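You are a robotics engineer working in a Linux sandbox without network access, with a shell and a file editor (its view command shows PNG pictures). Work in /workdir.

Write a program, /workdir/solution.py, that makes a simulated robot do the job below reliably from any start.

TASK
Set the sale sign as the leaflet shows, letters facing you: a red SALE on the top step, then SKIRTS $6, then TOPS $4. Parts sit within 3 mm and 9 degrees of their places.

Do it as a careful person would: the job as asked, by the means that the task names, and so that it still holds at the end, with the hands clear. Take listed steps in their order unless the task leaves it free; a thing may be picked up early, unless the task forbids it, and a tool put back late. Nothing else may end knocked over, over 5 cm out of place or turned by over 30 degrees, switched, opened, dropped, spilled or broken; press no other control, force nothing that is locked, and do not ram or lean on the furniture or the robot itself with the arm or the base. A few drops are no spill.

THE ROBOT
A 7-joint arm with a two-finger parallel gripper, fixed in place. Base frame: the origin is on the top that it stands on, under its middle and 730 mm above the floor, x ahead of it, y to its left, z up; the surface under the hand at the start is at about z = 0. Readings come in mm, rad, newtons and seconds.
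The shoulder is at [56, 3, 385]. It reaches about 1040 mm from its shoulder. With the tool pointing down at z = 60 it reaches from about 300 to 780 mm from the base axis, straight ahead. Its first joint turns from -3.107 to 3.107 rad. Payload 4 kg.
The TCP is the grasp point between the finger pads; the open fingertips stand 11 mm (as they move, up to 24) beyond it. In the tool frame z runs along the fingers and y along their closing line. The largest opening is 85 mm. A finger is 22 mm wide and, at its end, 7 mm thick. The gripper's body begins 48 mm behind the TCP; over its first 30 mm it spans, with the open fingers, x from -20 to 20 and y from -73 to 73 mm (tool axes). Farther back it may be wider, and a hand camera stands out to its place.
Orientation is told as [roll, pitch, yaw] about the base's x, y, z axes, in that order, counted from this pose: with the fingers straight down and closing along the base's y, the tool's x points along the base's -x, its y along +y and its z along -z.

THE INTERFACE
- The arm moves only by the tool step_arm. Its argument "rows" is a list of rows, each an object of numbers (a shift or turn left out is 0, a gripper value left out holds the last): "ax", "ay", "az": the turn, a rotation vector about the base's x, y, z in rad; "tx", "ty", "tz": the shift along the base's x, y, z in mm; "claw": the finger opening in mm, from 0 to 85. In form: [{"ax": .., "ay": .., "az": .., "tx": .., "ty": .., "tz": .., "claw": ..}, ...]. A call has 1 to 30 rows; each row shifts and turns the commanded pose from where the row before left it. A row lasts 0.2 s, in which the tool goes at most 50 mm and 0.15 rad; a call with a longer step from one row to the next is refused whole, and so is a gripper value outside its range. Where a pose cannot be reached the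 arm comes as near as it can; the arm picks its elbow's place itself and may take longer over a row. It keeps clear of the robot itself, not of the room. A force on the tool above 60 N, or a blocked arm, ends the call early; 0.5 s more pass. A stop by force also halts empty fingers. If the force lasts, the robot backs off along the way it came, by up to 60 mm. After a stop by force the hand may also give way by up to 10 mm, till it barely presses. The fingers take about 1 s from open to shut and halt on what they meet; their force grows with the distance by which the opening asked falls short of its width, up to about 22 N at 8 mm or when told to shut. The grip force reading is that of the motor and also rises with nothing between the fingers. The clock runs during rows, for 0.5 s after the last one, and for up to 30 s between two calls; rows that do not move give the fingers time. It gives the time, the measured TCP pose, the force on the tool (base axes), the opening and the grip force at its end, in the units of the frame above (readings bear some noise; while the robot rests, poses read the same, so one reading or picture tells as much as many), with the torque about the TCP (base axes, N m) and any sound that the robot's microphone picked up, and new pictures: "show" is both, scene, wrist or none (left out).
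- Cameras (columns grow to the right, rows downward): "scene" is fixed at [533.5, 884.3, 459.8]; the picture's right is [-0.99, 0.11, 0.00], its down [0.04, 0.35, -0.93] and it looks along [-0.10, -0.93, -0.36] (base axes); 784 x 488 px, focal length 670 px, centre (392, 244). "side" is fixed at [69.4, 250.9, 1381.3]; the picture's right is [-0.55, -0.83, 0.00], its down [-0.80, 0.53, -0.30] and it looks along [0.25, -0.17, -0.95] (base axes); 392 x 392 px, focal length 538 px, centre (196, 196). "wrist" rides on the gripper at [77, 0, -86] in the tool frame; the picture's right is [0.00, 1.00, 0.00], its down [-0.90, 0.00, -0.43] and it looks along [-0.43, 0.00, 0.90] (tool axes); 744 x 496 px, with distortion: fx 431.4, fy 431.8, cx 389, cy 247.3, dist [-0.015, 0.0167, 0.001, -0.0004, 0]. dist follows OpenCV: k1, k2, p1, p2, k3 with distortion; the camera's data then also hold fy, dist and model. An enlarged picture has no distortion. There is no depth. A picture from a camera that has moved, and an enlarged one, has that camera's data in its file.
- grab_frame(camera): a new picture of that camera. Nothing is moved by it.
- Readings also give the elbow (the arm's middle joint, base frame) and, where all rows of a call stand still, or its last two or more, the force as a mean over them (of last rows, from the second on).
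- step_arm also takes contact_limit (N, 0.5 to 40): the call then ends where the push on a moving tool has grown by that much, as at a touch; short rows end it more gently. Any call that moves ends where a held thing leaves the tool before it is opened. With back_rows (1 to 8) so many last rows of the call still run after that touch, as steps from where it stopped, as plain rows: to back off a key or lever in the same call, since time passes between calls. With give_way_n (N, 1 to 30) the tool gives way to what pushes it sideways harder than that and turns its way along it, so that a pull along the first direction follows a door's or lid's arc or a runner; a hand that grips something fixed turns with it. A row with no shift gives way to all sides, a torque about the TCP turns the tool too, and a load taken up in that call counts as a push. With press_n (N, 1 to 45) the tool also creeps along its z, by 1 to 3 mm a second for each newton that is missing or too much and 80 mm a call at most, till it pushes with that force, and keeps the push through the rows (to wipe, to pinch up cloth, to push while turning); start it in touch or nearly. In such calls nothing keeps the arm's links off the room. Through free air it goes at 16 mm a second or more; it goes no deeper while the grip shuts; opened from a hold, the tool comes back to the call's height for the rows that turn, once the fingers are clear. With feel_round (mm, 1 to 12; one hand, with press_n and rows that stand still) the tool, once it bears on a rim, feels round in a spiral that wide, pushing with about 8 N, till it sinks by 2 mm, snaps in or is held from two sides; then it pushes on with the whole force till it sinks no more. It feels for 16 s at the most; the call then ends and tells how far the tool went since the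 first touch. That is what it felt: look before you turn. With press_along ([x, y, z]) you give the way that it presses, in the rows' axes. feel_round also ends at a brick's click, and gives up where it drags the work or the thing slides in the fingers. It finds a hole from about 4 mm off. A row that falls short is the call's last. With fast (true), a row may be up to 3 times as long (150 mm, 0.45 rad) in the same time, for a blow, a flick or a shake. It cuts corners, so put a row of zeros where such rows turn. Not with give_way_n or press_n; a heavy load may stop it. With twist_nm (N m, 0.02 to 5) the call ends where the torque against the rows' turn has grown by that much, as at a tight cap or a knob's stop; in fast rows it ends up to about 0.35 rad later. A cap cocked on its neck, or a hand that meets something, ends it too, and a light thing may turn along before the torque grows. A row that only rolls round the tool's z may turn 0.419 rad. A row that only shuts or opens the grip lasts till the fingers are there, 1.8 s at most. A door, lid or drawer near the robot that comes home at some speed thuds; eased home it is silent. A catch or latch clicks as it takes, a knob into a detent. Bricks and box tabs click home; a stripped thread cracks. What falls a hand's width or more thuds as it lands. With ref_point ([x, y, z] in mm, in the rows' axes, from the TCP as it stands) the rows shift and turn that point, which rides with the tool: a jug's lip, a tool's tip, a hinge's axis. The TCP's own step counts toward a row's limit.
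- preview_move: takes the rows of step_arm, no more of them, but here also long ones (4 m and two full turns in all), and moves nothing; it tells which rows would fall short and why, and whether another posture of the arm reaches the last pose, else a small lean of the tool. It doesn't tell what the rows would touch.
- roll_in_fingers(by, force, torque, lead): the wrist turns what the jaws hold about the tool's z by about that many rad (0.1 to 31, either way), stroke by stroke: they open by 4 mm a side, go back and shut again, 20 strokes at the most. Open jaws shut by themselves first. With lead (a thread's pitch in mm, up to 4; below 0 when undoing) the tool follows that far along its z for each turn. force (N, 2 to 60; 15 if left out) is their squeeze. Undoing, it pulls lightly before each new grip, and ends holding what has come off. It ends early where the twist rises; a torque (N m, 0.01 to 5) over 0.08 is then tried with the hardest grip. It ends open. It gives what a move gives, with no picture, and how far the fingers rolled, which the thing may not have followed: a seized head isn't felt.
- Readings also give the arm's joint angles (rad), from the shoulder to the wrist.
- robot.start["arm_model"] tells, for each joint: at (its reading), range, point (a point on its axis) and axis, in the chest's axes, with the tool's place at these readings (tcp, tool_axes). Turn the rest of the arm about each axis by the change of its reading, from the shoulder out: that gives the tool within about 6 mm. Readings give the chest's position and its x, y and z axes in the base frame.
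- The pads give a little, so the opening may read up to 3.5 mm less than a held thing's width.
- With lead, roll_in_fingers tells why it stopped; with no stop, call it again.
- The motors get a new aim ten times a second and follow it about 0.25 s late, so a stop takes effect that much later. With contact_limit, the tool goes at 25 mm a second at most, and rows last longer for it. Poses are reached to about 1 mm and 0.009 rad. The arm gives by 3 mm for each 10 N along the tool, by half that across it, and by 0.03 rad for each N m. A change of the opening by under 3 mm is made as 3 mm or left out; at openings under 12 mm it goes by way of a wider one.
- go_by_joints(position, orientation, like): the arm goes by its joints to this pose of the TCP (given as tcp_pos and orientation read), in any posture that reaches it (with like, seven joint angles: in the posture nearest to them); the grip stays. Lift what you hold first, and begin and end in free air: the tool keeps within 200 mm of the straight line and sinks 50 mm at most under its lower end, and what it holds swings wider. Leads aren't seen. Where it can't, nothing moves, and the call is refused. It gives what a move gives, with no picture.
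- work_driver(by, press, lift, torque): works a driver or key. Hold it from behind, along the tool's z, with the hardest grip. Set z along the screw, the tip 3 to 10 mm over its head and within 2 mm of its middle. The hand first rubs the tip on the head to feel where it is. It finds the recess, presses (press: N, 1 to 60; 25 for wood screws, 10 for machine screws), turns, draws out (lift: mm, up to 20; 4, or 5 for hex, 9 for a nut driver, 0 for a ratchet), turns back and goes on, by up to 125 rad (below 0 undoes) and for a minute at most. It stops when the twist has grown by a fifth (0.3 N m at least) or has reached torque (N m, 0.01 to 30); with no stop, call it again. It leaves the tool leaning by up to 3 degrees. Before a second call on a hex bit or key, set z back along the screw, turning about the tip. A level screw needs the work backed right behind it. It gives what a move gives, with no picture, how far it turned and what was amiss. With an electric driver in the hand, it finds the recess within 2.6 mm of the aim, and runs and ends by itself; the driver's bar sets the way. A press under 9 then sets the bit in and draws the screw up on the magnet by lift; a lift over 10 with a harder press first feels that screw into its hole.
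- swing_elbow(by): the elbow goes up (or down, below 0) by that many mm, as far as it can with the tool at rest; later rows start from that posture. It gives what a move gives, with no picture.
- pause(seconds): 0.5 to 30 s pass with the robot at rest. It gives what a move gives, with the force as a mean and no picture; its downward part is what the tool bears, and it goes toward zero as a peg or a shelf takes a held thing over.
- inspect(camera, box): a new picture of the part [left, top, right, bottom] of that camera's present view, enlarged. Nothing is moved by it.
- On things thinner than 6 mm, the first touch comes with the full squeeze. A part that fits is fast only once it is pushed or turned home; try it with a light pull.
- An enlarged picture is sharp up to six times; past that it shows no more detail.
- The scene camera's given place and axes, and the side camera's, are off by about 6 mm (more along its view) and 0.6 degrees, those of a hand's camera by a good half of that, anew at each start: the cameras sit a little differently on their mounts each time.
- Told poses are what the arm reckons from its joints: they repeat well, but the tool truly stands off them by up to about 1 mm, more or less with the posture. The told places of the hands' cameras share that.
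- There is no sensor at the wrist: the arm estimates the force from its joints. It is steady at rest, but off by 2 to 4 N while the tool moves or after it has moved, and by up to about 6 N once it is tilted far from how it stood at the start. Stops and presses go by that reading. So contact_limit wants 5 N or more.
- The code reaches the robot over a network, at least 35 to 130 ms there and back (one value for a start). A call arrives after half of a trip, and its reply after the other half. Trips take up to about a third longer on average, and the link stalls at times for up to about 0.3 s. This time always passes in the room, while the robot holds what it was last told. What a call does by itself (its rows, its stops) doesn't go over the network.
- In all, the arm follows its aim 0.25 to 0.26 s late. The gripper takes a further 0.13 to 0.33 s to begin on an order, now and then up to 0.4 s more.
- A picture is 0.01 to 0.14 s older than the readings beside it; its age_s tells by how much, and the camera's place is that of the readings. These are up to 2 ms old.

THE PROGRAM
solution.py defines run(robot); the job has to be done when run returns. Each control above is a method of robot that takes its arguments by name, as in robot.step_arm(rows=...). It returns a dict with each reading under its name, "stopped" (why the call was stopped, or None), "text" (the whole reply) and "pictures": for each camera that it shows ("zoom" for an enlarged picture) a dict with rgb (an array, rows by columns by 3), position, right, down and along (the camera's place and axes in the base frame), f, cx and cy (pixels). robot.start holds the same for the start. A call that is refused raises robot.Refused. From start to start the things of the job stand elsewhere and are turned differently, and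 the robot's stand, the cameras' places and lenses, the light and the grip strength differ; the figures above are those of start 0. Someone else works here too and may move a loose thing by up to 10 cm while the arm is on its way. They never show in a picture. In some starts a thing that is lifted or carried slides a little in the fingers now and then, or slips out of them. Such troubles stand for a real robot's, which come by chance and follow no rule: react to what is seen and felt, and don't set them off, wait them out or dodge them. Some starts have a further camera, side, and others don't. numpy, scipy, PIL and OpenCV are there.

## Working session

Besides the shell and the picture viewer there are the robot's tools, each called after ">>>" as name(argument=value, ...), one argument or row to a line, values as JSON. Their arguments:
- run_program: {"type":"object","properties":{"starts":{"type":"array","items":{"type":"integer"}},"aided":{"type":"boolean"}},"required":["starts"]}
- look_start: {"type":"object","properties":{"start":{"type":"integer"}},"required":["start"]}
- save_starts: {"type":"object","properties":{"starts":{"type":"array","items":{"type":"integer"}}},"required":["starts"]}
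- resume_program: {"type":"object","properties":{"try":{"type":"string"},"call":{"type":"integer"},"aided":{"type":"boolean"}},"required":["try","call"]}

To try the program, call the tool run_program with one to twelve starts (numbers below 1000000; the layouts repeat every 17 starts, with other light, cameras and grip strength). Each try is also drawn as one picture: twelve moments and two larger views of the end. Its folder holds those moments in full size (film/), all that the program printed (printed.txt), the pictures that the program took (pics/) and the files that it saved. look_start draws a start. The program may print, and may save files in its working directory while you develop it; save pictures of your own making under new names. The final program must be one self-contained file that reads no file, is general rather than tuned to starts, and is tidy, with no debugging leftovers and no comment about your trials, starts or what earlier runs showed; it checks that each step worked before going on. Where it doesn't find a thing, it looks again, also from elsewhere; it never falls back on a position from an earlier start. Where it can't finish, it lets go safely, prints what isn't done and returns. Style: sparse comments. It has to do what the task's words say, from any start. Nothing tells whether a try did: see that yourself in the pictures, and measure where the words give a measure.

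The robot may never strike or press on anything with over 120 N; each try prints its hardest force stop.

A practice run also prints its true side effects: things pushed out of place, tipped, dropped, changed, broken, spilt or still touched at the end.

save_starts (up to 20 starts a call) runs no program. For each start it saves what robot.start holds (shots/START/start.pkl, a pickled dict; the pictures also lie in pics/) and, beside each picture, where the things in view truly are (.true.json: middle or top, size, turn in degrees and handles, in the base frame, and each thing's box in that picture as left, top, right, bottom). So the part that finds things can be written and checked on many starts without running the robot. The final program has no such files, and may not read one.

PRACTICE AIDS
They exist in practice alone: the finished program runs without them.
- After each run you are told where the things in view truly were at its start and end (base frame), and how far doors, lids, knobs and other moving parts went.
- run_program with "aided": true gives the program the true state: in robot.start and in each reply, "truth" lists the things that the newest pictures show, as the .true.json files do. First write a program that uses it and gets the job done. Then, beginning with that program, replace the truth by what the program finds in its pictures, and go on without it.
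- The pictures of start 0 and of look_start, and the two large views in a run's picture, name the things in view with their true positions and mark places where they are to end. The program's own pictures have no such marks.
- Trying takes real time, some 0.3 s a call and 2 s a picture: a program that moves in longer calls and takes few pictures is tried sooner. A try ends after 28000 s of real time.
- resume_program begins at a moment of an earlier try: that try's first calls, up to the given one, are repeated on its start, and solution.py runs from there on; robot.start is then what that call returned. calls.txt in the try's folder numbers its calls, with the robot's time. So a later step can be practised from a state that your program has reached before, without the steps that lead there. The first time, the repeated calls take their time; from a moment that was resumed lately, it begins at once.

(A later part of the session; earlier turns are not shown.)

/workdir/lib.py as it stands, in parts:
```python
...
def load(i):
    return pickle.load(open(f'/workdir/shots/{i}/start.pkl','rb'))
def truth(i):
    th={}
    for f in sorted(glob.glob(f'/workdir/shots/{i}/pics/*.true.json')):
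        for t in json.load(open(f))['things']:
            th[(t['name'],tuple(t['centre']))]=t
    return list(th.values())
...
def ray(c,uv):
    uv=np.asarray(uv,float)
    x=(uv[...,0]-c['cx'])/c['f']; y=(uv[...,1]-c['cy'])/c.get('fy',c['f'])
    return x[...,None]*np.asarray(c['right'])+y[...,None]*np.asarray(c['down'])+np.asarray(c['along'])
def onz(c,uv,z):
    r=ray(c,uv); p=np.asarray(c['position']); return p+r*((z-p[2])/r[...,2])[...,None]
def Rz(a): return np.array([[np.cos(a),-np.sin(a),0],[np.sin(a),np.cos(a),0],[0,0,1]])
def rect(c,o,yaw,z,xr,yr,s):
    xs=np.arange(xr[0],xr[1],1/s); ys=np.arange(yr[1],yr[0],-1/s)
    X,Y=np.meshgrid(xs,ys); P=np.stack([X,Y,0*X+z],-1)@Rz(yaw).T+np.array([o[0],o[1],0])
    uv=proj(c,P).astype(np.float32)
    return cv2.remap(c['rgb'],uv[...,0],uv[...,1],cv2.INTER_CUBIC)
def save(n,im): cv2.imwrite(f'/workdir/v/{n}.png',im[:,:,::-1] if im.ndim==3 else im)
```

View /workdir/v/r.png

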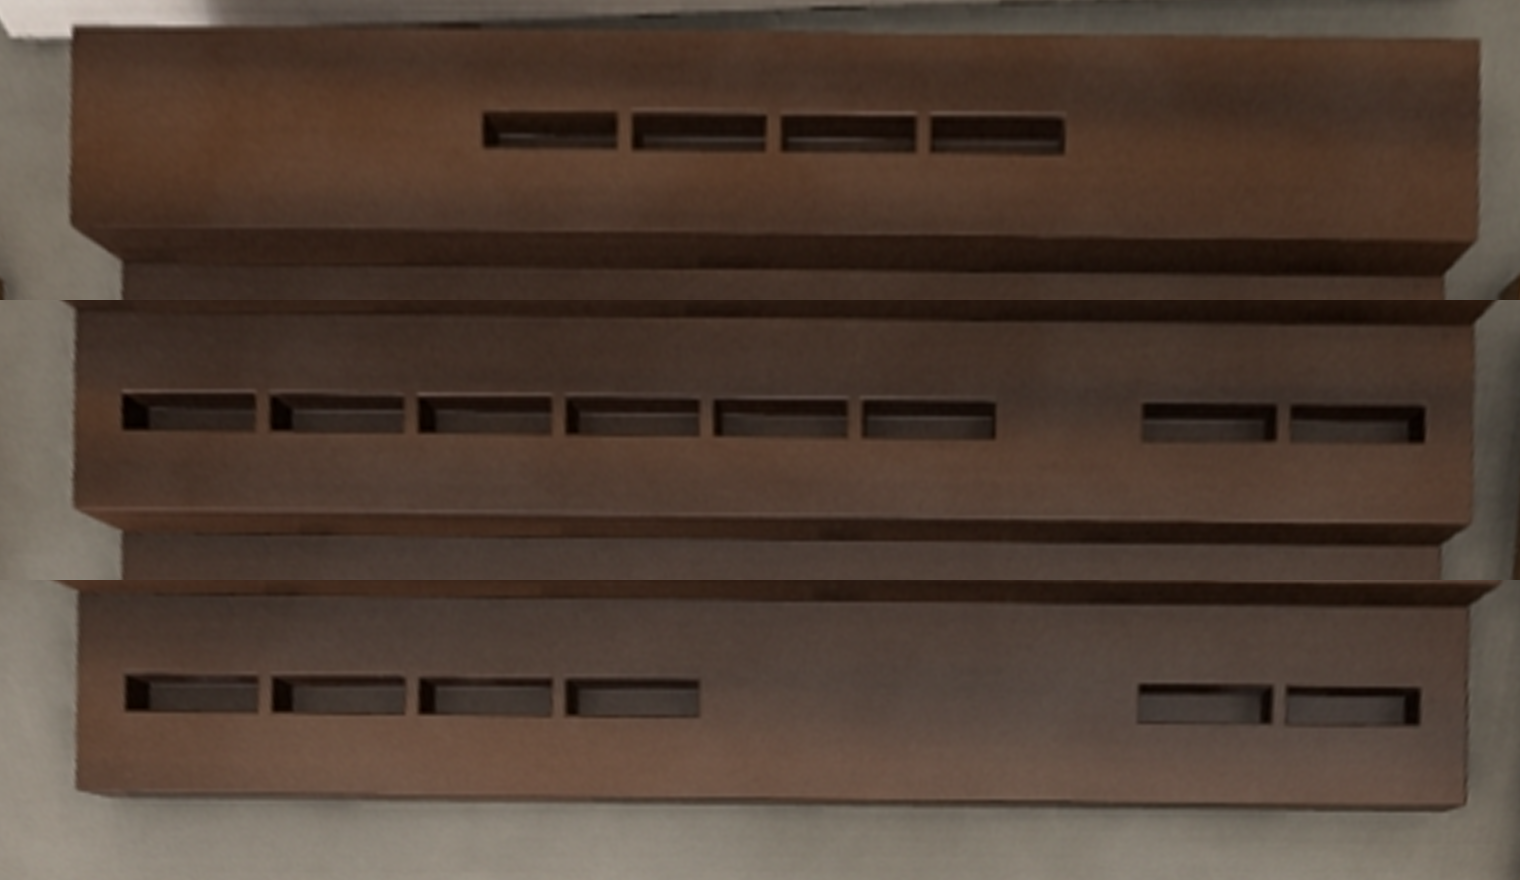

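```bash
cd /workdir; cat >> lib.py <<'E'
def tframe(i):
    T=truth(i); P=np.array([t['centre'] for t in T[1:]])
    ym=np.mean([t['yaw'] for t in T[1:]]); yaw=np.radians(-90 if ym>-110 else -135)
    Q=P@Rz(yaw); m=Q[:,0].mean(); o=(Q[Q[:,0]<m].mean(0)+Q[Q[:,0]>m].mean(0))/2
    o=np.array([np.round((o[0]+4)/50)*50-4,np.round((o[1]-35)/50)*50+35,0])
    return Rz(yaw)@o,yaw
E
python3 -c "
from lib import *
L=[]
for i in (0,1,5,6,8,10,11,16):
    s=load(i); c=s['pictures']['side']; o,yaw=tframe(i)
    im=rect(c,o,yaw,800,(-150,150),(-150,300),1.2)
    L.append(im); print(i,np.round((c['position']-o)@Rz(yaw)))
im=np.hstack(L[:4]); im=np.vstack([im,np.hstack(L[4:])])
for k in range(2):
  for y in range(-100,300,50):
    r=int((300-y)*1.2)+k*540; cv2.line(im,(0,r),(15,r),(0,255,0),1); cv2.putText(im,str(y),(18,r+4),0,0.4,(0,255,0))
save('r',im)
"
```

```text
0 [  78. -413. 1381.]
1 [ -23. -248. 1063.]
5 [ 250. -198. 1032.]
6 [  16. -336. 1401.]
8 [  39. -286. 1051.]
10 [  31. -287. 1025.]
11 [  90. -177. 1425.]
16 [-201. -475. 1343.]
```

View /workdir/v/r.png

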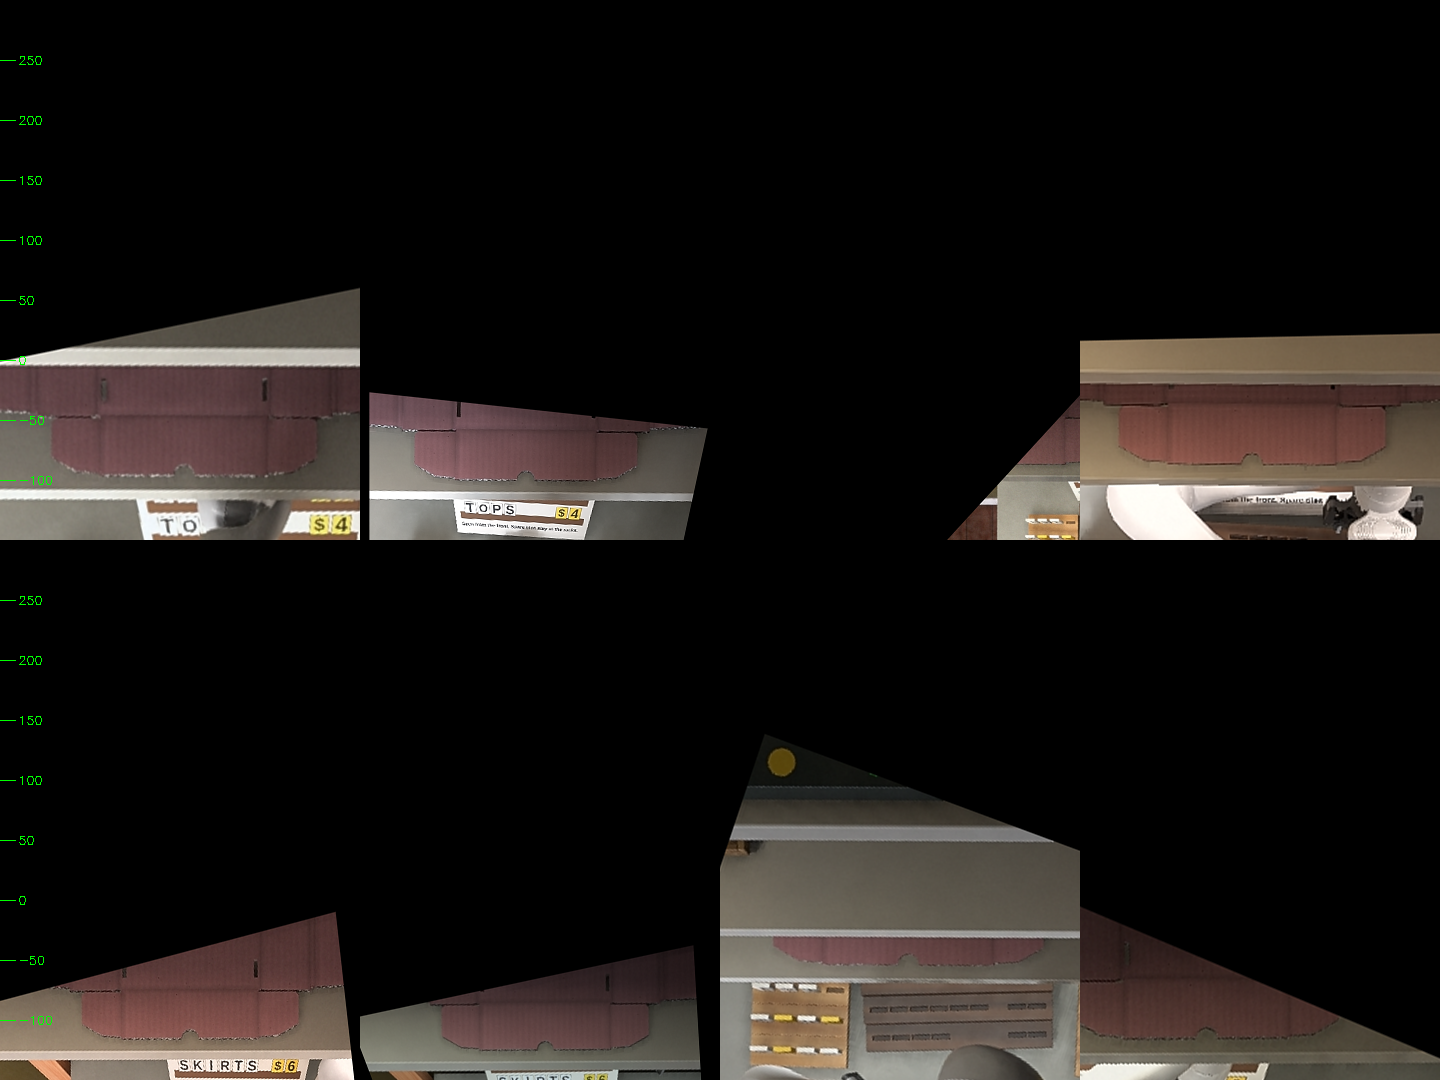

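```bash
cd /workdir; cat > kin.py <<'E'
import numpy as np
from scipy.spatial.transform import Rotation as Ro
def rot(v): return Ro.from_rotvec(v).as_matrix()
class Arm:
    def __init__(s,st):
        m=st['arm_model']; C=np.array(st['chest axes']).T; o=np.array(st['chest position'])
        s.q0=np.array(m['at']); s.lim=np.array(m['range'])
        s.pt=np.array(m['point'])@C.T+o; s.ax=np.array(m['axis'])@C.T; s.ax/=np.linalg.norm(s.ax,axis=1)[:,None]
        s.p=C@m['tcp']+o; s.R=C@np.array(m['tool_axes']).T
    def fk(s,q):
        R=np.eye(3);t=np.zeros(3);P=[];A=[]
        for k in range(7):
            P.append(R@s.pt[k]+t);A.append(R@s.ax[k])
            r=rot(s.ax[k]*(q[k]-s.q0[k])); t=t+R@(s.pt[k]-r@s.pt[k]); R=R@r
        return R@s.p+t,R@s.R,np.array(P),np.array(A)
E
python3 -c "
from lib import *; from kin import *
np.set_printoptions(precision=3,suppress=True)
for i in (0,1):
  a=Arm(load(i)); p,R,P,A=a.fk(np.zeros(7)); print(p,R,P,A,sep='\n')
a=Arm(load(0))
for i in range(17):
    s=load(i); p,R,P,A=a.fk(s['joint angles']); o,yaw=tframe(i); print(i,p-s['tcp_pos'],'elbow(table)',np.round((P[3]-o)@Rz(yaw)),'wrist',np.round((P[5]-o)@Rz(yaw)),'sh',np.round((P[1]-o)@Rz(yaw)))
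s=load(4); c=s['pictures']['wrist']; T=truth(4)
P=np.array([t['centre'] for t in T[1:]]); yaw=np.radians(T[1]['yaw']); print((P-P[0])@Rz(yaw), [t['yaw'] for t in T[1:]])
save('r',np.hstack([rect(c,P[0],yaw,z,(-100,140),(-50,170),3) for z in (16,49)]))
"
```

```text
[  60.095    1.183 1429.597]
[[-1. -0. -0.]
 [ 0. -1.  0.]
 [-0.  0.  1.]]
[[  60.1     -0.2    256.6  ]
 [  60.119   -5.525  384.9  ]
 [  60.071  -11.944  595.306]
 [  60.023   -5.592  805.694]
 [  59.98     0.795 1014.146]
 [  60.017    0.873 1120.096]
 [  60.067    1.12  1287.497]]
[[ 0.  0.  1.]
 [ 0.  1.  0.]
 [ 0.  0. -1.]
 [ 0.  1.  0.]
 [ 0.  0. -1.]
 [ 0.  1. -0.]
 [ 0. -0. -1.]]
[  59.945    1.257 1429.568]
[[-1.  0. -0.]
 [-0. -1.  0.]
 [-0.  0.  1.]]
[[  60.      -0.076  256.7  ]
 [  59.993   -5.467  385.   ]
 [  59.985  -11.795  595.399]
 [  60.064   -5.442  805.771]
 [  60.035    0.931 1014.178]
 [  60.04     1.169 1120.068]
 [  59.985    1.28  1287.468]]
[[ 0.  0.  1.]
 [-0.  1.  0.]
 [-0. -0. -1.]
 [-0.  1. -0.]
 [ 0. -0. -1.]
 [-0.  1. -0.]
 [ 0. -0. -1.]]
0 [ 0.106 -0.523  0.073] elbow(table) [ -23. -306.  689.] wrist [ 47. -16. 590.] sh [ 263. -248.  385.]
1 [ 0.599 -0.373  0.097] elbow(table) [ 119. -276.  780.] wrist [-162. -297.  640.] sh [ 262. -287.  385.]
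2 [-0.422 -0.289 -0.181] elbow(table) [-199. -169.  588.] wrist [ 53.  18. 589.] sh [ 156. -270.  385.]
3 [-0.335 -0.181 -0.246] elbow(table) [-180. -155.  656.] wrist [-19.  90. 543.] sh [ 114. -287.  385.]
4 [0.047 0.028 0.257] elbow(table) [ 557. -163.  588.] wrist [318.  36. 543.] sh [ 214. -297.  385.]
5 [ 0.73  -0.375 -0.123] elbow(table) [  38. -218.  785.] wrist [-222. -135.  628.] sh [ 156. -270.  385.]
6 [ 0.06  -0.603  0.13 ] elbow(table) [-143.    2.  496.] wrist [156.  41. 585.] sh [ 158. -271.  385.]
7 [ 0.532 -0.645  0.126] elbow(table) [ 176. -129.  772.] wrist [ -91. -101.  608.] sh [ 167. -292.  385.]
8 [-0.409 -0.286  0.303] elbow(table) [ 486. -171.  535.] wrist [244.  31. 543.] sh [ 110. -287.  385.]
9 [-0.06  -0.03  -0.228] elbow(table) [-160. -266.  665.] wrist [-15.   0. 580.] sh [ 154. -270.  385.]
10 [-0.004 -0.918  0.087] elbow(table) [542.  62. 464.] wrist [309. 259. 543.] sh [ 266. -246.  385.]
11 [ 0.618 -0.522  0.836] elbow(table) [  69. -178.  764.] wrist [-180. -178.  571.] sh [ 215. -288.  385.]
12 [0.212 0.003 0.01 ] elbow(table) [-198. -167.  589.] wrist [ 56.  19. 590.] sh [ 156. -270.  385.]
13 [-0.164 -0.371  0.411] elbow(table) [-184.  -26.  490.] wrist [ 97.  76. 585.] sh [ 164. -238.  385.]
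14 [-0.163 -0.232  0.367] elbow(table) [ 487. -166.  618.] wrist [252.  29. 543.] sh [ 156. -280.  385.]
15 [-0.077 -0.364  0.318] elbow(table) [409.   5. 550.] wrist [169. 208. 543.] sh [ 166. -296.  385.]
16 [ 0.326 -0.511  0.013] elbow(table) [-163.  -94.  594.] wrist [ 65. 116. 543.] sh [ 151. -279.  385.]
[[   0.       0.       0.   ]
 [   0.      57.983    0.   ]
 [  43.134   58.69     0.   ]
 [   0.     115.966    0.   ]
 [-601.041  117.38     0.   ]
 [-649.831   64.347    0.   ]
 [-644.174  122.329    0.   ]
 [-570.635   -2.121    0.   ]
 [  86.267   -0.       0.   ]
 [-526.795   -6.364    0.   ]
 [ -43.134   58.69     0.   ]
 [-521.138   51.619    0.   ]
 [-558.614  113.137    0.   ]
 [ -43.134    0.707    0.   ]
 [  43.134  116.673    0.   ]] [-135.0, -135.0, -135.0, -135.0, -141.0, -141.0, -141.0, -141.0, -135.0, -141.0, -135.0, -141.0, -141.0, -135.0, -135.0]
```

View /workdir/v/r.png

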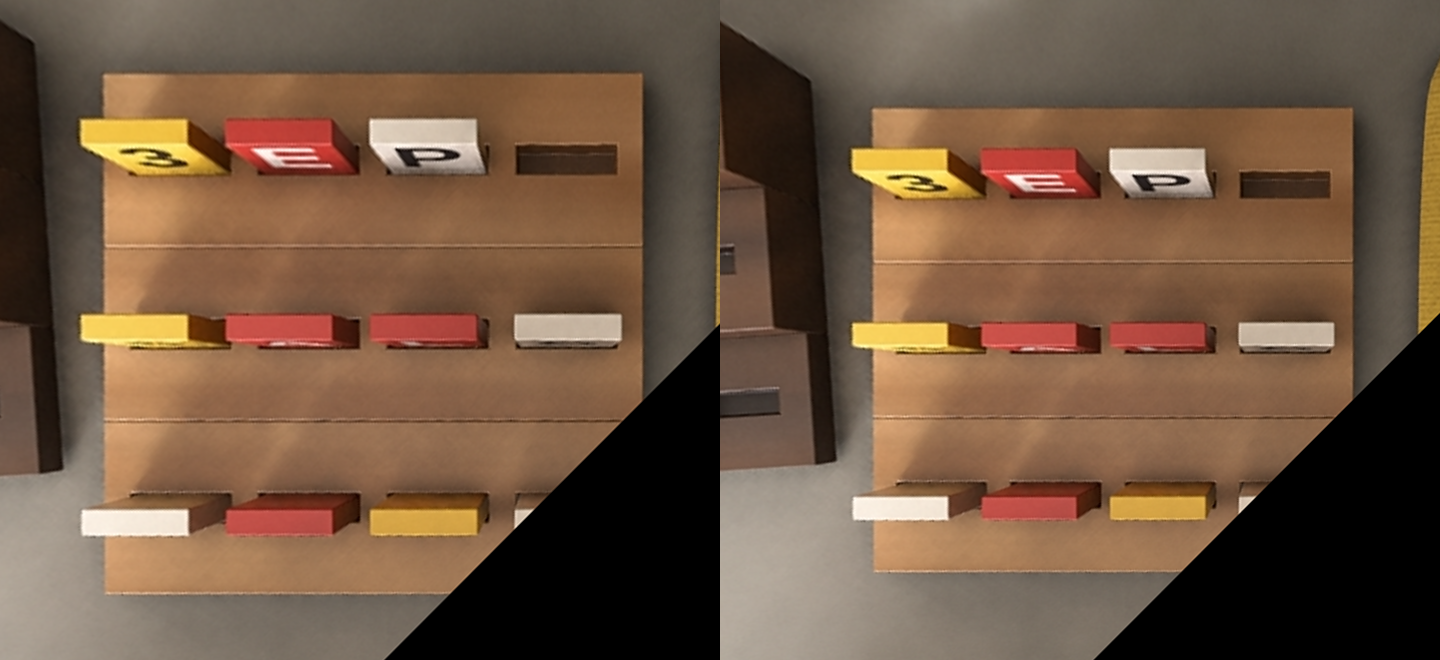

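```bash
cd /workdir; python3 -c "
from lib import *
np.set_printoptions(precision=0,suppress=True)
def tri(obs,table=False):
    A=np.zeros((3,3));b=np.zeros(3);L=[]
    for i,uv in obs:
        c=load(i)['pictures']['scene']; r=ray(c,uv); p=np.array(c['position'])
        if table: o,yaw=tframe(i); p=(p-o)@Rz(yaw); r=r@Rz(yaw)
        r/=np.linalg.norm(r); M=np.eye(3)-np.outer(r,r); A+=M;b+=M@p;L.append((M,p))
    x=np.linalg.solve(A,b); return x,[round(np.linalg.norm(M@(x-p))) for M,p in L]
print('plate FL',tri([(0,(681,305)),(1,(677,261)),(2,(521,272)),(6,(500,297)),(14,(546,322))]))
print('plate FR',tri([(0,(580,219)),(1,(539,178)),(2,(535,218))]))
print('plate BL',tri([(6,(624,336)),(2,(706,284)),(14,(746,388))]))
print('plate FL bottom',tri([(0,(681,330)),(1,(677,288)),(2,(521,302)),(6,(500,313))]))
print('mast foot',tri([(2,(674,275)),(6,(615,315)),(14,(735,355)),(9,(643,265))]))
print('mast top',tri([(2,(700,0)),(6,(650,0)),(14,(768,0))]))
for n,o in dict(TL=[(0,(183,128)),(1,(87,132)),(2,(56,143)),(14,(166,146)),(10,(132,178))],TR=[(0,(373,95)),(1,(285,68)),(2,(232,115)),(14,(378,127)),(10,(259,143))],BL=[(0,(264,323)),(1,(204,331)),(2,(190,364)),(14,(234,345)),(10,(225,343))],BR=[(0,(434,244)),(2,(314,253)),(14,(432,270))]).items(): print(n,tri(o,True))
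print('table corner back right',tri([(0,(467,178)),(1,(369,131)),(2,(317,204)),(14,(508,221))],True))
for i in (6,12,16):
    c=load(i)['pictures']['scene'];o,yaw=tframe(i)
    for uv in {6:[(80,353),(732,246),(450,187)],12:[(86,335),(757,247)],16:[(75,384),(697,220)]}[i]: print(i,(onz(c,uv,0)-o)@Rz(yaw))
c=load(8)['pictures']['side']
"
```

```text
plate FL (array([120., 214., 108.]), [4, 5, 2, 4, 10])
plate FR (array([ 124., -115.,  103.]), [9, 5, 4])
plate BL (array([-90., 218., 107.]), [7, 7, 11])
plate FL bottom (array([114., 214.,  73.]), [4, 4, 4, 3])
mast foot (array([-59., 160., 106.]), [4, 3, 7, 6])
mast top (array([-36.,  92., 481.]), [61, 96, 44])
TL (array([-167.,  366.,  259.]), [58, 6, 11, 40, 28])
TR (array([259., 348., 261.]), [50, 20, 2, 36, 33])
BL (array([-177.,  199.,  -15.]), [58, 9, 16, 35, 30])
BR (array([187., 144.,  33.]), [47, 17, 31])
table corner back right (array([694., 367.,   2.]), [20, 9, 2, 10])
6 [-508.  350.    0.]
6 [ 701. -431.    0.]
6 [673. 356.   0.]
12 [-485.  381.    0.]
12 [ 755. -429.    0.]
16 [-519.  336.    0.]
16 [ 696. -440.    0.]
```

```bash
cd /workdir; cat > base_x.py <<'E'
import numpy as np, cv2, pickle, time
from scipy.spatial.transform import Rotation as Ro
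np.set_printoptions(precision=2,suppress=True,linewidth=200)
def rot(v): return Ro.from_rotvec(np.asarray(v,float)).as_matrix()
def Rz(a): return rot([0,0,a])
def Ry(a): return rot([0,a,0])
D=np.diag([-1.,1,-1])
def R_of(o): return Ro.from_euler('xyz',o).as_matrix()@D
def o_of(R): return Ro.from_matrix(R@D).as_euler('xyz').tolist()
def wrap(a): return (a+np.pi)%(2*np.pi)-np.pi
S=np.array([60,0,385.])
def ik(p,R,ez=530):
    W=p-309.5*R[:,2]; d=np.linalg.norm(W-S); n=(W-S)/d
    a=(421**2-314.4**2+d*d)/(2*d); r=np.sqrt(421**2-a*a)
    left=np.cross([0,0,1],n); left/=np.linalg.norm(left); up=np.cross(n,left); C=S+a*n
    c=np.clip((ez-C[2])/(r*up[2]),-1,1); E=C+r*(c*up+np.sqrt(1-c*c)*left)
    u=(E-S)/421; q1=np.arctan2(u[1],u[0]); q2=np.arccos(u[2]); A=Rz(q1)@Ry(q2)
    v=A.T@(W-E)/314.4; q3=-np.arctan2(v[1],v[0]); q4=np.arccos(v[2]); A=A@Rz(-q3)@Ry(q4)
    e=Ro.from_matrix(A.T@R@np.diag([-1.,-1,1])).as_euler('ZYZ')
    return np.array([q1,q2,q3,q4,-e[0],e[1],-e[2]])
class X:
    def __init__(s,robot):
        s.r=robot; s.last=robot.start; s.p=np.array(s.last['tcp_pos']); s.R=R_of(s.last['orientation']); s.n=0
    def show(s,tag,r):
        s.last=r; p=np.array(r['tcp_pos']); e=Ro.from_matrix(R_of(r['orientation'])@s.R.T).as_rotvec()
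        print(tag,'t',r['time'],'err',p-s.p,e*1000,'q',np.array(r['joint angles']),'el',r['elbow'],'F',r['wrist_force'],'w',r['grip_width'],r['gripper_force'],r['stopped'])
        return r
    def joints(s,p,R,ez=530):
        p=np.array(p,float); q=ik(p,R,ez); print('like',q)
        r=s.r.go_by_joints(position=p.tolist(),orientation=o_of(R),like=q.tolist()); s.p=p; s.R=R
        return s.show('J',r)
    def move(s,p,R=None,claw=None,step=40,rest=0,**k):
        p=np.array(p,float); R=s.R if R is None else R; d=p-s.p; w=Ro.from_matrix(R@s.R.T).as_rotvec()
        n=int(max(1,np.ceil(np.linalg.norm(d)/step),np.ceil(np.linalg.norm(w)/.14)))
        row=dict(zip(['tx','ty','tz','ax','ay','az'],(np.r_[d,w]/n).tolist()))
        if claw is not None: row['claw']=claw
        r=s.r.step_arm(rows=[row]*n+[{}]*rest,**k); s.p=p; s.R=R
        return s.show('M',r)
    def snap(s,tag,cam='wrist',box=None):
        r=s.r.grab_frame(camera=cam) if box is None else s.r.inspect(camera=cam,box=box)
        pickle.dump(dict(r=r,last={k:v for k,v in s.last.items() if k!='pictures'}),open(f'{tag}.pkl','wb')); return r
E
cat base_x.py - > solution.py <<'E'
def run(robot):
    x=X(robot); T=robot.start['truth']; b=T[0]; print([ (t['name'],t['centre']) for t in T])
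    yb=np.radians(b['yaw']); B=np.array([*b['centre'][:2],0]); Rb=Rz(yb); R=Rz(yb+np.pi)@D
    tiles=[t for t in T if 'tile' in t['name']]
    tl=max(tiles,key=lambda t:t['centre'][1]); 
    P=np.array(tl['centre']); Rt=Rz(np.radians(tl['yaw'])+np.pi)@D
    r=x.joints(P+[0,0,130],Rt,600); print(r['text']); print(r.keys())
    r=x.snap('a0'); print(r.keys(), r['text'])
    for k in range(2):
        x.move(B+Rb@[-100,0,150],R,claw=30)
        x.move(B+Rb@[100,0,150],R)
        if k==0: x.snap('a1')
        x.move(B+Rb@[280,0,150],R)
        if k==0: x.snap('a2')
        x.move(B+Rb@[100,0,150],R)
        x.move(B+Rb@[-100,0,150],R)
        x.move(P+[0,0,130],Rt)
    x.move(P+[0,0,50],Rt,claw=25)
    x.snap('a3')
    for d in ([0,0,0],[.3,0,0],[.3,0,0],[0,.3,0],[0,.3,0],[-.6,-.6,0]): x.move(x.p+d)
    x.move(P+[0,0,16],step=10); x.snap('a4')
    x.move(x.p,claw=0); x.snap('a5')
    x.move(P+[0,0,36],step=5); x.snap('a6')
    x.move(P+[0,0,130]); x.snap('a7'); r=x.snap('s7','scene')
    x.move(B+Rb@[-55.5,50,56+38+10],R); x.snap('a8');x.snap('s8','scene')
    x.move(x.p+[0,0,-21],step=3,contact_limit=8); x.snap('a9')
    x.move(x.p,claw=25); x.move(x.p+[0,0,50]); x.snap('a10')
E
```

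```text
(no output)
```

>>> run_program(
  starts=[5],
  aided=true,
)

```text
start 5: the program ran to its end; ended at 54 s after 41 calls; force stops 0; side effects: none; picture: runs/003_start5/film.png
truly, at the start (base frame, mm): sign block middle [389.0, 158.0, 28.0], turned -89.0 degrees; letter tile middle [268.0, -133.0, 27.0], turned -86.0 degrees; letter tile middle [326.0, -129.0, 27.0], turned -86.0 degrees; letter tile middle [329.0, -172.0, 27.0], turned -86.0 degrees; letter tile middle [384.0, -125.0, 27.0], turned -86.0 degrees; letter tile middle [403.0, 468.0, 27.0], turned -90.0 degrees; letter tile middle [346.0, 512.0, 27.0], turned -90.0 degrees; letter tile middle [404.0, 511.0, 27.0], turned -90.0 degrees; letter tile middle [287.0, 426.0, 27.0], turned -90.0 degrees; letter tile middle [274.0, -219.0, 27.0], turned -86.0 degrees; letter tile middle [287.0, 383.0, 27.0], turned -90.0 degrees; price tile middle [323.0, -86.0, 27.0], turned -86.0 degrees; price tile middle [345.0, 383.0, 27.0], turned -90.0 degrees; letter tile middle [403.0, 425.0, 27.0], turned -90.0 degrees; letter tile middle [265.0, -90.0, 27.0], turned -86.0 degrees; letter tile middle [387.0, -168.0, 27.0], turned -86.0 degrees
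truly, at the end (base frame, mm): sign block middle [389.0, 158.0, 28.0], turned -89.0 degrees; letter tile middle [268.0, -133.0, 27.0], turned -86.0 degrees; letter tile middle [326.0, -129.0, 27.0], turned -86.0 degrees; letter tile middle [329.0, -172.0, 27.0], turned -86.0 degrees; letter tile middle [384.0, -125.0, 27.0], turned -86.0 degrees; letter tile middle [403.0, 468.0, 27.0], turned -90.0 degrees; letter tile middle [346.0, 512.0, 27.0], turned -90.0 degrees; letter tile middle [404.0, 511.0, 27.0], turned -90.0 degrees; letter tile middle [287.0, 426.0, 27.0], turned -90.0 degrees; letter tile middle [274.0, -219.0, 27.0], turned -86.0 degrees; letter tile middle [287.0, 383.0, 27.0], turned -90.0 degrees; price tile middle [323.0, -86.0, 27.0], turned -86.0 degrees; price tile middle [345.0, 383.0, 27.0], turned -90.0 degrees; letter tile middle [403.0, 425.0, 27.0], turned -90.0 degrees; letter tile middle [265.0, -90.0, 27.0], turned -86.0 degrees; letter tile middle [387.0, -168.0, 27.0], turned -86.0 degrees
46  1.06  0.04 -1.08  1.66 -2.65] el [227.1, 384.0, 426.1] F [-1.6, -0.2, 0.1] w 30.4 0.0 None
M t 37.0 err [  1.9 161.9 -18.4] [10.41 19.34 62.31] q [ 1.24  1.53  1.04  0.2  -1.07  1.5  -2.57] el [205.1, 394.9, 393.9] F [-1.6, 1.6, 0.1] w 24.4 0.1 None
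M t 37.8 err [  2.1 162.2 -17.8] [11.4  19.37 62.32] q [ 1.24  1.53  1.04  0.2  -1.07  1.51 -2.57] el [205.0, 394.9, 394.9] F [-1.5, 1.7, 0.2] w 24.4 0.1 None
M t 38.5 err [  1.8 162.1 -18. ] [11.4  19.37 62.32] q [ 1.24  1.53  1.04  0.2  -1.07  1.51 -2.57] el [205.0, 394.9, 394.9] F [-1.5, 1.7, 0.2] w 24.4 0.0 None
M t 39.3 err [  1.5 162.1 -18. ] [11.4  19.37 62.32] q [ 1.24  1.53  1.04  0.2  -1.07  1.51 -2.57] el [205.0, 394.9, 394.9] F [-1.6, 1.7, 0.1] w 24.4 0.1 None
M t 40.2 err [  2.  162.2 -18. ] [10.41 19.34 62.31] q [ 1.23  1.54  1.04  0.18 -1.07  1.51 -2.58] el [209.0, 394.1, 392.1] F [-1.8, 1.5, -0.2] w 24.4 0.0 None
M t 40.9 err [  2.  162.  -17.7] [11.4  19.37 62.32] q [ 1.23  1.54  1.04  0.18 -1.07  1.51 -2.58] el [209.1, 394.0, 393.0] F [-1.8, 1.5, -0.5] w 24.4 0.0 None
M t 41.7 err [  2.  162.1 -17.8] [11.4  19.37 62.32] q [ 1.24  1.53  1.04  0.21 -1.07  1.5  -2.57] el [204.0, 394.9, 395.0] F [-1.3, 1.6, -0.1] w 24.4 0.1 None
M t 43.0 err [  2.3 161.7 -17.9] [10.41 19.34 62.31] q [ 1.21  1.59  1.03  0.13 -1.06  1.48 -2.6 ] el [215.0, 391.0, 369.0] F [-0.8, 0.3, 0.0] w 24.4 0.0 None
M t 44.4 err [  1.5 162.  -17.8] [10.41 19.34 62.31] q [ 1.22  1.59  1.03  0.14 -1.06  1.48 -2.6 ] el [214.0, 390.9, 370.0] F [-0.7, 0.2, -0.3] w 0.0 22.6 None
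M t 45.8 err [  2.4 162.3 -17.6] [11.47 17.37 62.3 ] q [ 1.23  1.56  1.02  0.17 -1.05  1.49 -2.59] el [210.0, 393.0, 384.0] F [-2.5, 0.8, -1.7] w 0.0 22.5 None
M t 47.0 err [  1.5 162.1 -18.1] [11.47 17.37 62.3 ] q [ 1.2   1.45  1.    0.09 -1.01  1.64 -2.63] el [220.0, 387.1, 431.0] F [-0.5, 0.2, -0.9] w 0.0 22.9 None
M t 50.0 err [  1.28 162.24 -17.5 ] [18.06 18.95 66.92] q [ 1.3   1.16  1.02  1.56 -1.1   1.1  -1.47] el [171.0, 371.0, 549.9] F [-1.7, 0.3, -0.7] w 0.0 22.8 None
M t 52.0 err [  1.58 161.84 -18.4 ] [13.12 17.69 66.87] q [ 1.29  1.19  0.99  1.55 -1.13  1.07 -1.46] el [176.0, 375.0, 536.0] F [-0.1, 0.3, 1.5] w 0.0 22.6 None
M t 53.4 err [  1.68 162.24 -18.2 ] [13.12 17.69 66.87] q [ 1.29  1.19  0.99  1.55 -1.13  1.07 -1.46] el [176.0, 375.0, 536.0] F [-0.3, 0.3, 1.5] w 24.8 0.0 None
M t 54.4 err [  1.58 162.24 -16.9 ] [15.17 16.8  66.88] q [ 1.32  1.11  1.06  1.55 -1.06  1.14 -1.49] el [164.1, 365.8, 566.0] F [-0.7, 0.8, -1.3] w 24.8 0.0 None
```

```bash
cd /workdir; ls runs/003_start5 runs/003_start5/*/; head -40 runs/003_start5/printed.txt | cut -c1-260; head -8 runs/003_start5/calls.txt | cut -c1-300
```

```text
runs/003_start5:
a0.pkl
a1.pkl
a10.pkl
a2.pkl
a3.pkl
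a4.pkl
a5.pkl
a6.pkl
a7.pkl
a8.pkl
a9.pkl
calls.txt
film
film.png
pics
printed.txt
s7.pkl
s8.pkl
solution.py

runs/003_start5/film/:
00_0s.png
01_12s.png
02_17s.png
03_23s.png
04_30s.png
05_36s.png
06_36s.png
07_41s.png
08_47s.png
09_47s.png
10_50s.png
11_54s.png

runs/003_start5/pics/:
000_scene.json
000_scene.png
000_side.json
000_side.png
000_wrist.json
000_wrist.png
003_wrist.json
003_wrist.png
006_wrist.json
006_wrist.png
009_wrist.json
009_wrist.png
023_wrist.json
023_wrist.png
032_wrist.json
032_wrist.png
034_wrist.json
034_wrist.png
036_wrist.json
036_wrist.png
039_wrist.json
039_wrist.png
040_scene.json
040_scene.png
042_wrist.json
042_wrist.png
043_scene.json
043_scene.png
045_wrist.json
045_wrist.png
048_wrist.json
048_wrist.png
[('sign block', [389.0, 158.0, 28.0]), ('letter tile', [268.0, -133.0, 27.0]), ('letter tile', [326.0, -129.0, 27.0]), ('letter tile', [329.0, -172.0, 27.0]), ('letter tile', [384.0, -125.0, 27.0]), ('letter tile', [403.0, 468.0, 27.0]), ('letter tile', [346.0
like [ 1.44  1.03  0.81  1.29 -0.76  1.13 -2.14]
J t 12.4 err [0.  0.7 0.3] [0.  0.  0.2] q [ 1.45  1.01  0.8   1.3  -0.73  1.13 -2.15] el [112.0, 354.9, 604.9] F [-1.5, 0.3, -1.8] w 85.3 0.0 None
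time: 12.4
tcp_pos: [346.0, 512.7, 157.3]
orientation: [0.0, 0.0, 1.571]
wrist_force: [-1.5, 0.3, -1.8]
wrist_torque: [-0.06, -0.18, -0.05]
grip_width: 85.3
gripper_force: 0.0
joint angles: [1.445, 1.009, 0.798, 1.304, -0.735, 1.127, -2.147]
elbow: [112.0, 354.9, 604.9]
chest position: [0.0, -0.0, 384.9]
chest axes: [[1.0, 0.0, 0.0], [0.0, 1.0, 0.0], [0.0, 0.0, 1.0]]
dict_keys(['stopped', 'text', 'time', 'tcp_pos', 'orientation', 'wrist_force', 'wrist_torque', 'grip_width', 'gripper_force', 'joint angles', 'elbow', 'chest position', 'chest axes', 'truth', 'pictures'])
dict_keys(['stopped', 'text', 'taken', 'truth', 'pictures']) taken
M t 14.5 err [-0.35 -0.68  0.  ] [ 5.    0.07 -5.25] q [ 1.17  0.73  0.76  1.97 -0.76  0.74 -1.51] el [178.1, 259.1, 695.1] F [-2.0, 1.9, -0.8] w 30.4 0.1 None
M t 16.0 err [-5.35 84.58 -2.2 ] [-0.14  7.    3.75] q [ 0.92  0.65  0.71  2.16 -0.76  0.61 -1.2 ] el [222.0, 199.0, 717.9] F [-0.6, 0.4, -0.4] w 30.4 0.1 stopped in row 5: the arm was blocked; the commanded pose is now the measured one
M t 17.4 err [-18.09 259.86 -10.3 ] [-0.37 14.   17.75] q [ 0.89  0.65  0.68  2.19 -0.79  0.58 -1.15] el [227.2, 197.2, 717.1] F [0.1, 0.2, -2.6] w 30.4 0.1 stopped in row 2: the arm was blocked; the commanded pose is now the measured one
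M t 19.0 err [-18.35 259.98 -10.4 ] [-7.44 15.8  20.69] q [ 1.26  0.8   0.72  1.85 -0.73  0.8  -1.67] el [161.1, 287.1, 675.0] F [0.3, -0.3, -0.6] w 30.4 0.1 None
M t 20.9 err [-18.75 260.02 -10.7 ] [-3.39 13.91 20.73] q [ 1.37  1.05  0.74  1.22 -0.71  1.13 -2.12] el [141.9, 359.1, 588.9] F [-1.0, 0.7, 0.4] w 30.4 0.1 None
M t 23.2 err [ -3.3 162.4 -13.5] [ 1.87 12.02 21.22] q [ 1.19  1.45  0.86  0.06 -0.87  1.66 -2.7 ] el [221.8, 386.0, 431.0] F [-1.6, -0.1, -1.0] w 30.4 0.0 None
M t 25.9 err [ -2.65 161.52 -12.8 ] [ 6.68 11.2  22.79] q [ 1.4   0.99  0.92  1.56 -0.89  1.05 -1.76] el [127.1, 348.8, 609.9] F [-0.8, 0.4, -0.4] w 30.4 0.0 None
M t 27.6 err [ -2.75 161.98 -12.4 ] [ 6.75  9.19 20.78] q [ 1.18  0.8   0.91  2.04 -0.94  0.79 -1.22] el [183.1, 279.9, 674.1] F [-1.0, 1.3, -1.0] w 30.4 0.1 None
M t 29.8 err [-11.99 251.16 -15.3 ] [ 6.1  19.31 58.81] q [ 1.02  0.78  0.95  2.19 -1.01  0.75 -0.85] el [222.9, 249.9, 681.9] F [-2.2, 1.3, 0.2] w 30.4 0.2 stopped in row 5: the arm was blocked (forearm on something outside); the commanded pose is now the mea
M t 31.5 err [-12.45 251.38 -15.8 ] [ 4.1  19.22 59.8 ] q [ 1.35  0.91  0.96  1.87 -0.96  0.93 -1.41] el [139.9, 324.8, 640.9] F [-1.3, 0.7, 0.6] w 30.4 0.1 None
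M t 33.2 err [-12.35 251.02 -16.3 ] [ 1.1  19.08 59.77] q [ 1.44  1.13  0.96  1.25 -0.93  1.23 -1.94] el [119.0, 378.1, 559.2] F [-1.1, 0.1, -0.2] w 30.4 0.0 None
M t 35.5 err [  1.7 162.2 -18. ] [ 9.44 18.31 62.29] q [ 1.18  1.46  1.06  0.04 -1.08  1.66 -2.65] el [227.1, 384.0, 426.1] F [-1.6, -0.2, 0.1] w 30.4 0.0 None
M t 37.0 err [  1.9 161.9 -18.4] [10.41 19.34 62.31] q [ 1.24  1.53  1.04  0.2  -1.07  1.5  -2.57] el [205.1, 394.9, 393.9] F [-1.6, 1.6, 0.1] w 24.4 0.1 None
M t 37.8 err [  2.1 162.2 -17.8] [11.4  19.37 62.32] q [ 1.24  1.53  1.04  0.2  -1.07  1.51 -2.57] el [205.0, 394.9, 394.9] F [-1.5, 1.7, 0.2] w 24.4 0.1 None
M t 38.5 err [  1.8 162.1 -18. ] [11.4  19.37 62.32] q [ 1.24  1.53  1.04  0.2  -1.07  1.51 -2.57] el [205.0, 394.9, 394.9] F [-1.5, 1.7, 0.2] w 24.4 0.0 None
M t 39.3 err [  1.5 162.1 -18. ] [11.4  19.37 62.32] q [ 1.24  1.53  1.04  0.2  -1.07  1.51 -2.57] el [205.0, 394.9, 394.9] F [-1.6, 1.7, 0.1] w 24.4 0.1 None
M t 40.2 err [  2.  162.2 -18. ] [10.41 19.34 62.31] q [ 1.23  1.54  1.04  0.18 -1.07  1.51 -2.58] el [209.0, 394.1, 392.1] F [-1.8, 1.5, -0.2] w 24.4 0.0 None
M t 40.9 err [  2.  162.  -17.7] [11.4  19.37 62.32] q [ 1.23  1.54  1.04  0.18 -1.07  1.51 -2.58] el [209.1, 394.0, 393.0] F [-1.8, 1.5, -0.5] w 24.4 0.0 None
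M t 41.7 err [  2.  162.1 -17.8] [11.4  19.37 62.32] q [ 1.24  1.53  1.04  0.21 -1.07  1.5  -2.57] el [204.0, 394.9, 395.0] F [-1.3, 1.6, -0.1] w 24.4 0.1 None
M t 43.0 err [  2.3 161.7 -17.9] [10.41 19.34 62.31] q [ 1.21  1.59  1.03  0.13 -1.06  1.48 -2.6 ] el [215.0, 391.0, 369.0] F [-0.8, 0.3, 0.0] w 24.4 0.0 None
M t 44.4 err [  1.5 162.  -17.8] [10.41 19.34 62.31] q [ 1.22  1.59  1.03  0.14 -1.06  1.48 -2.6 ] el [214.0, 390.9, 370.0] F [-0.7, 0.2, -0.3] w 0.0 22.6 None
M t 45.8 err [  2.4 162.3 -17.6] [11.47 17.37 62.3 ] q [ 1.23  1.56  1.02  0.17 -1.05  1.49 -2.59] el [210.0, 393.0, 384.0] F [-2.5, 0.8, -1.7] w 0.0 22.5 None
M t 47.0 err [  1.5 162.1 -18.1] [11.47 17.37 62.3 ] q [ 1.2   1.45  1.    0.09 -1.01  1.64 -2.63] el [220.0, 387.1, 431.0] F [-0.5, 0.2, -0.9] w 0.0 22.9 None
M t 50.0 err [  1.28 162.24 -17.5 ] [18.06 18.95 66.92] q [ 1.3   1.16  1.02  1.56 -1.1   1.1  -1.47] el [171.0, 371.0, 549.9] F [-1.7, 0.3, -0.7] w 0.0 22.8 None
1 12.4 s go_by_joints
2 12.4 s grab_frame
3 14.5 s step_arm
4 16.0 s step_arm
5 16.1 s grab_frame
6 17.4 s step_arm
7 17.4 s grab_frame
8 19.0 s step_arm
```

```bash
cd /workdir; python3 - <<'E'
s=open('base_x.py').read()
s=s.replace("""        r=s.r.step_arm(rows=[row]*n+[{}]*rest,**k); s.p=p; s.R=R
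        return s.show('M',r)""","""        r=s.r.step_arm(rows=[row]*n+[{}]*rest,**k); s.p=p; s.R=R
        s.show('M',r)
        if r['stopped']: s.p=np.array(r['tcp_pos']); s.R=R_of(r['orientation'])
        return r""")
s=s.replace("'q',np.array(r['joint angles']),'el',r['elbow'],","'q',np.array(r['joint angles']),'elz',r['elbow'][2],")
open('base_x.py','w').write(s)
E
cat base_x.py - > solution.py <<'E'
def run(robot):
    x=X(robot); T=robot.start['truth']; b=T[0]
    yb=np.radians(b['yaw']); B=np.array([*b['centre'][:2],0]); Rb=Rz(yb); R=Rz(yb+np.pi)@D
    tiles=[t for t in T if 'tile' in t['name']]
    tl=max(tiles,key=lambda t:t['centre'][1]); 
    P=np.array(tl['centre']); Rt=Rz(np.radians(tl['yaw'])+np.pi)@D
    r=x.joints(P+[0,0,130],Rt)
    r=x.snap('a0')
    x.joints(B+Rb@[0,0,170],R)
    x.snap('a1')
    x.joints(B+Rb@[280,0,150],R)
    x.snap('a2')
    x.move(B+Rb@[0,0,170],R,claw=30)
    x.move(P+[0,0,130],Rt)
    x.joints(P+[0,0,60],Rt)
    x.move(P+[0,0,50],Rt,claw=25)
    x.snap('a3')
    for d in ([0,0,0],[.3,0,0],[.3,0,0],[0,.3,0],[0,.3,0],[-.6,-.6,0]): x.move(x.p+d)
    x.move(P+[0,0,16],step=10); x.snap('a4')
    x.move(x.p,claw=0); x.snap('a5')
    x.move(P+[0,0,36],step=5); x.snap('a6')
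    x.move(P+[0,0,130]); x.snap('a7'); r=x.snap('s7','scene')
    x.joints(B+Rb@[-55.5,50,56+38+50],R)
    x.move(B+Rb@[-55.5,50,56+38+6],R); x.snap('a8');r=x.snap('s8','scene')
    c=r['pictures']['scene']; d=x.p+[0,0,70]-c['position']; u=c['cx']+c['f']*(d@c['right'])/(d@c['along']); v=c['cy']+c['f']*(d@c['down'])/(d@c['along'])
    x.snap('z8','scene',[int(u-110),int(v-100),int(u+110),int(v+100)])
    x.move(x.p+[0,0,-19],step=3,contact_limit=8); x.snap('a9')
    x.move(x.p,claw=25); x.move(x.p+[0,0,50]); x.snap('a10')
    x.snap('z10','wrist',[250,100,550,300])
E
```

```text
(no output)
```

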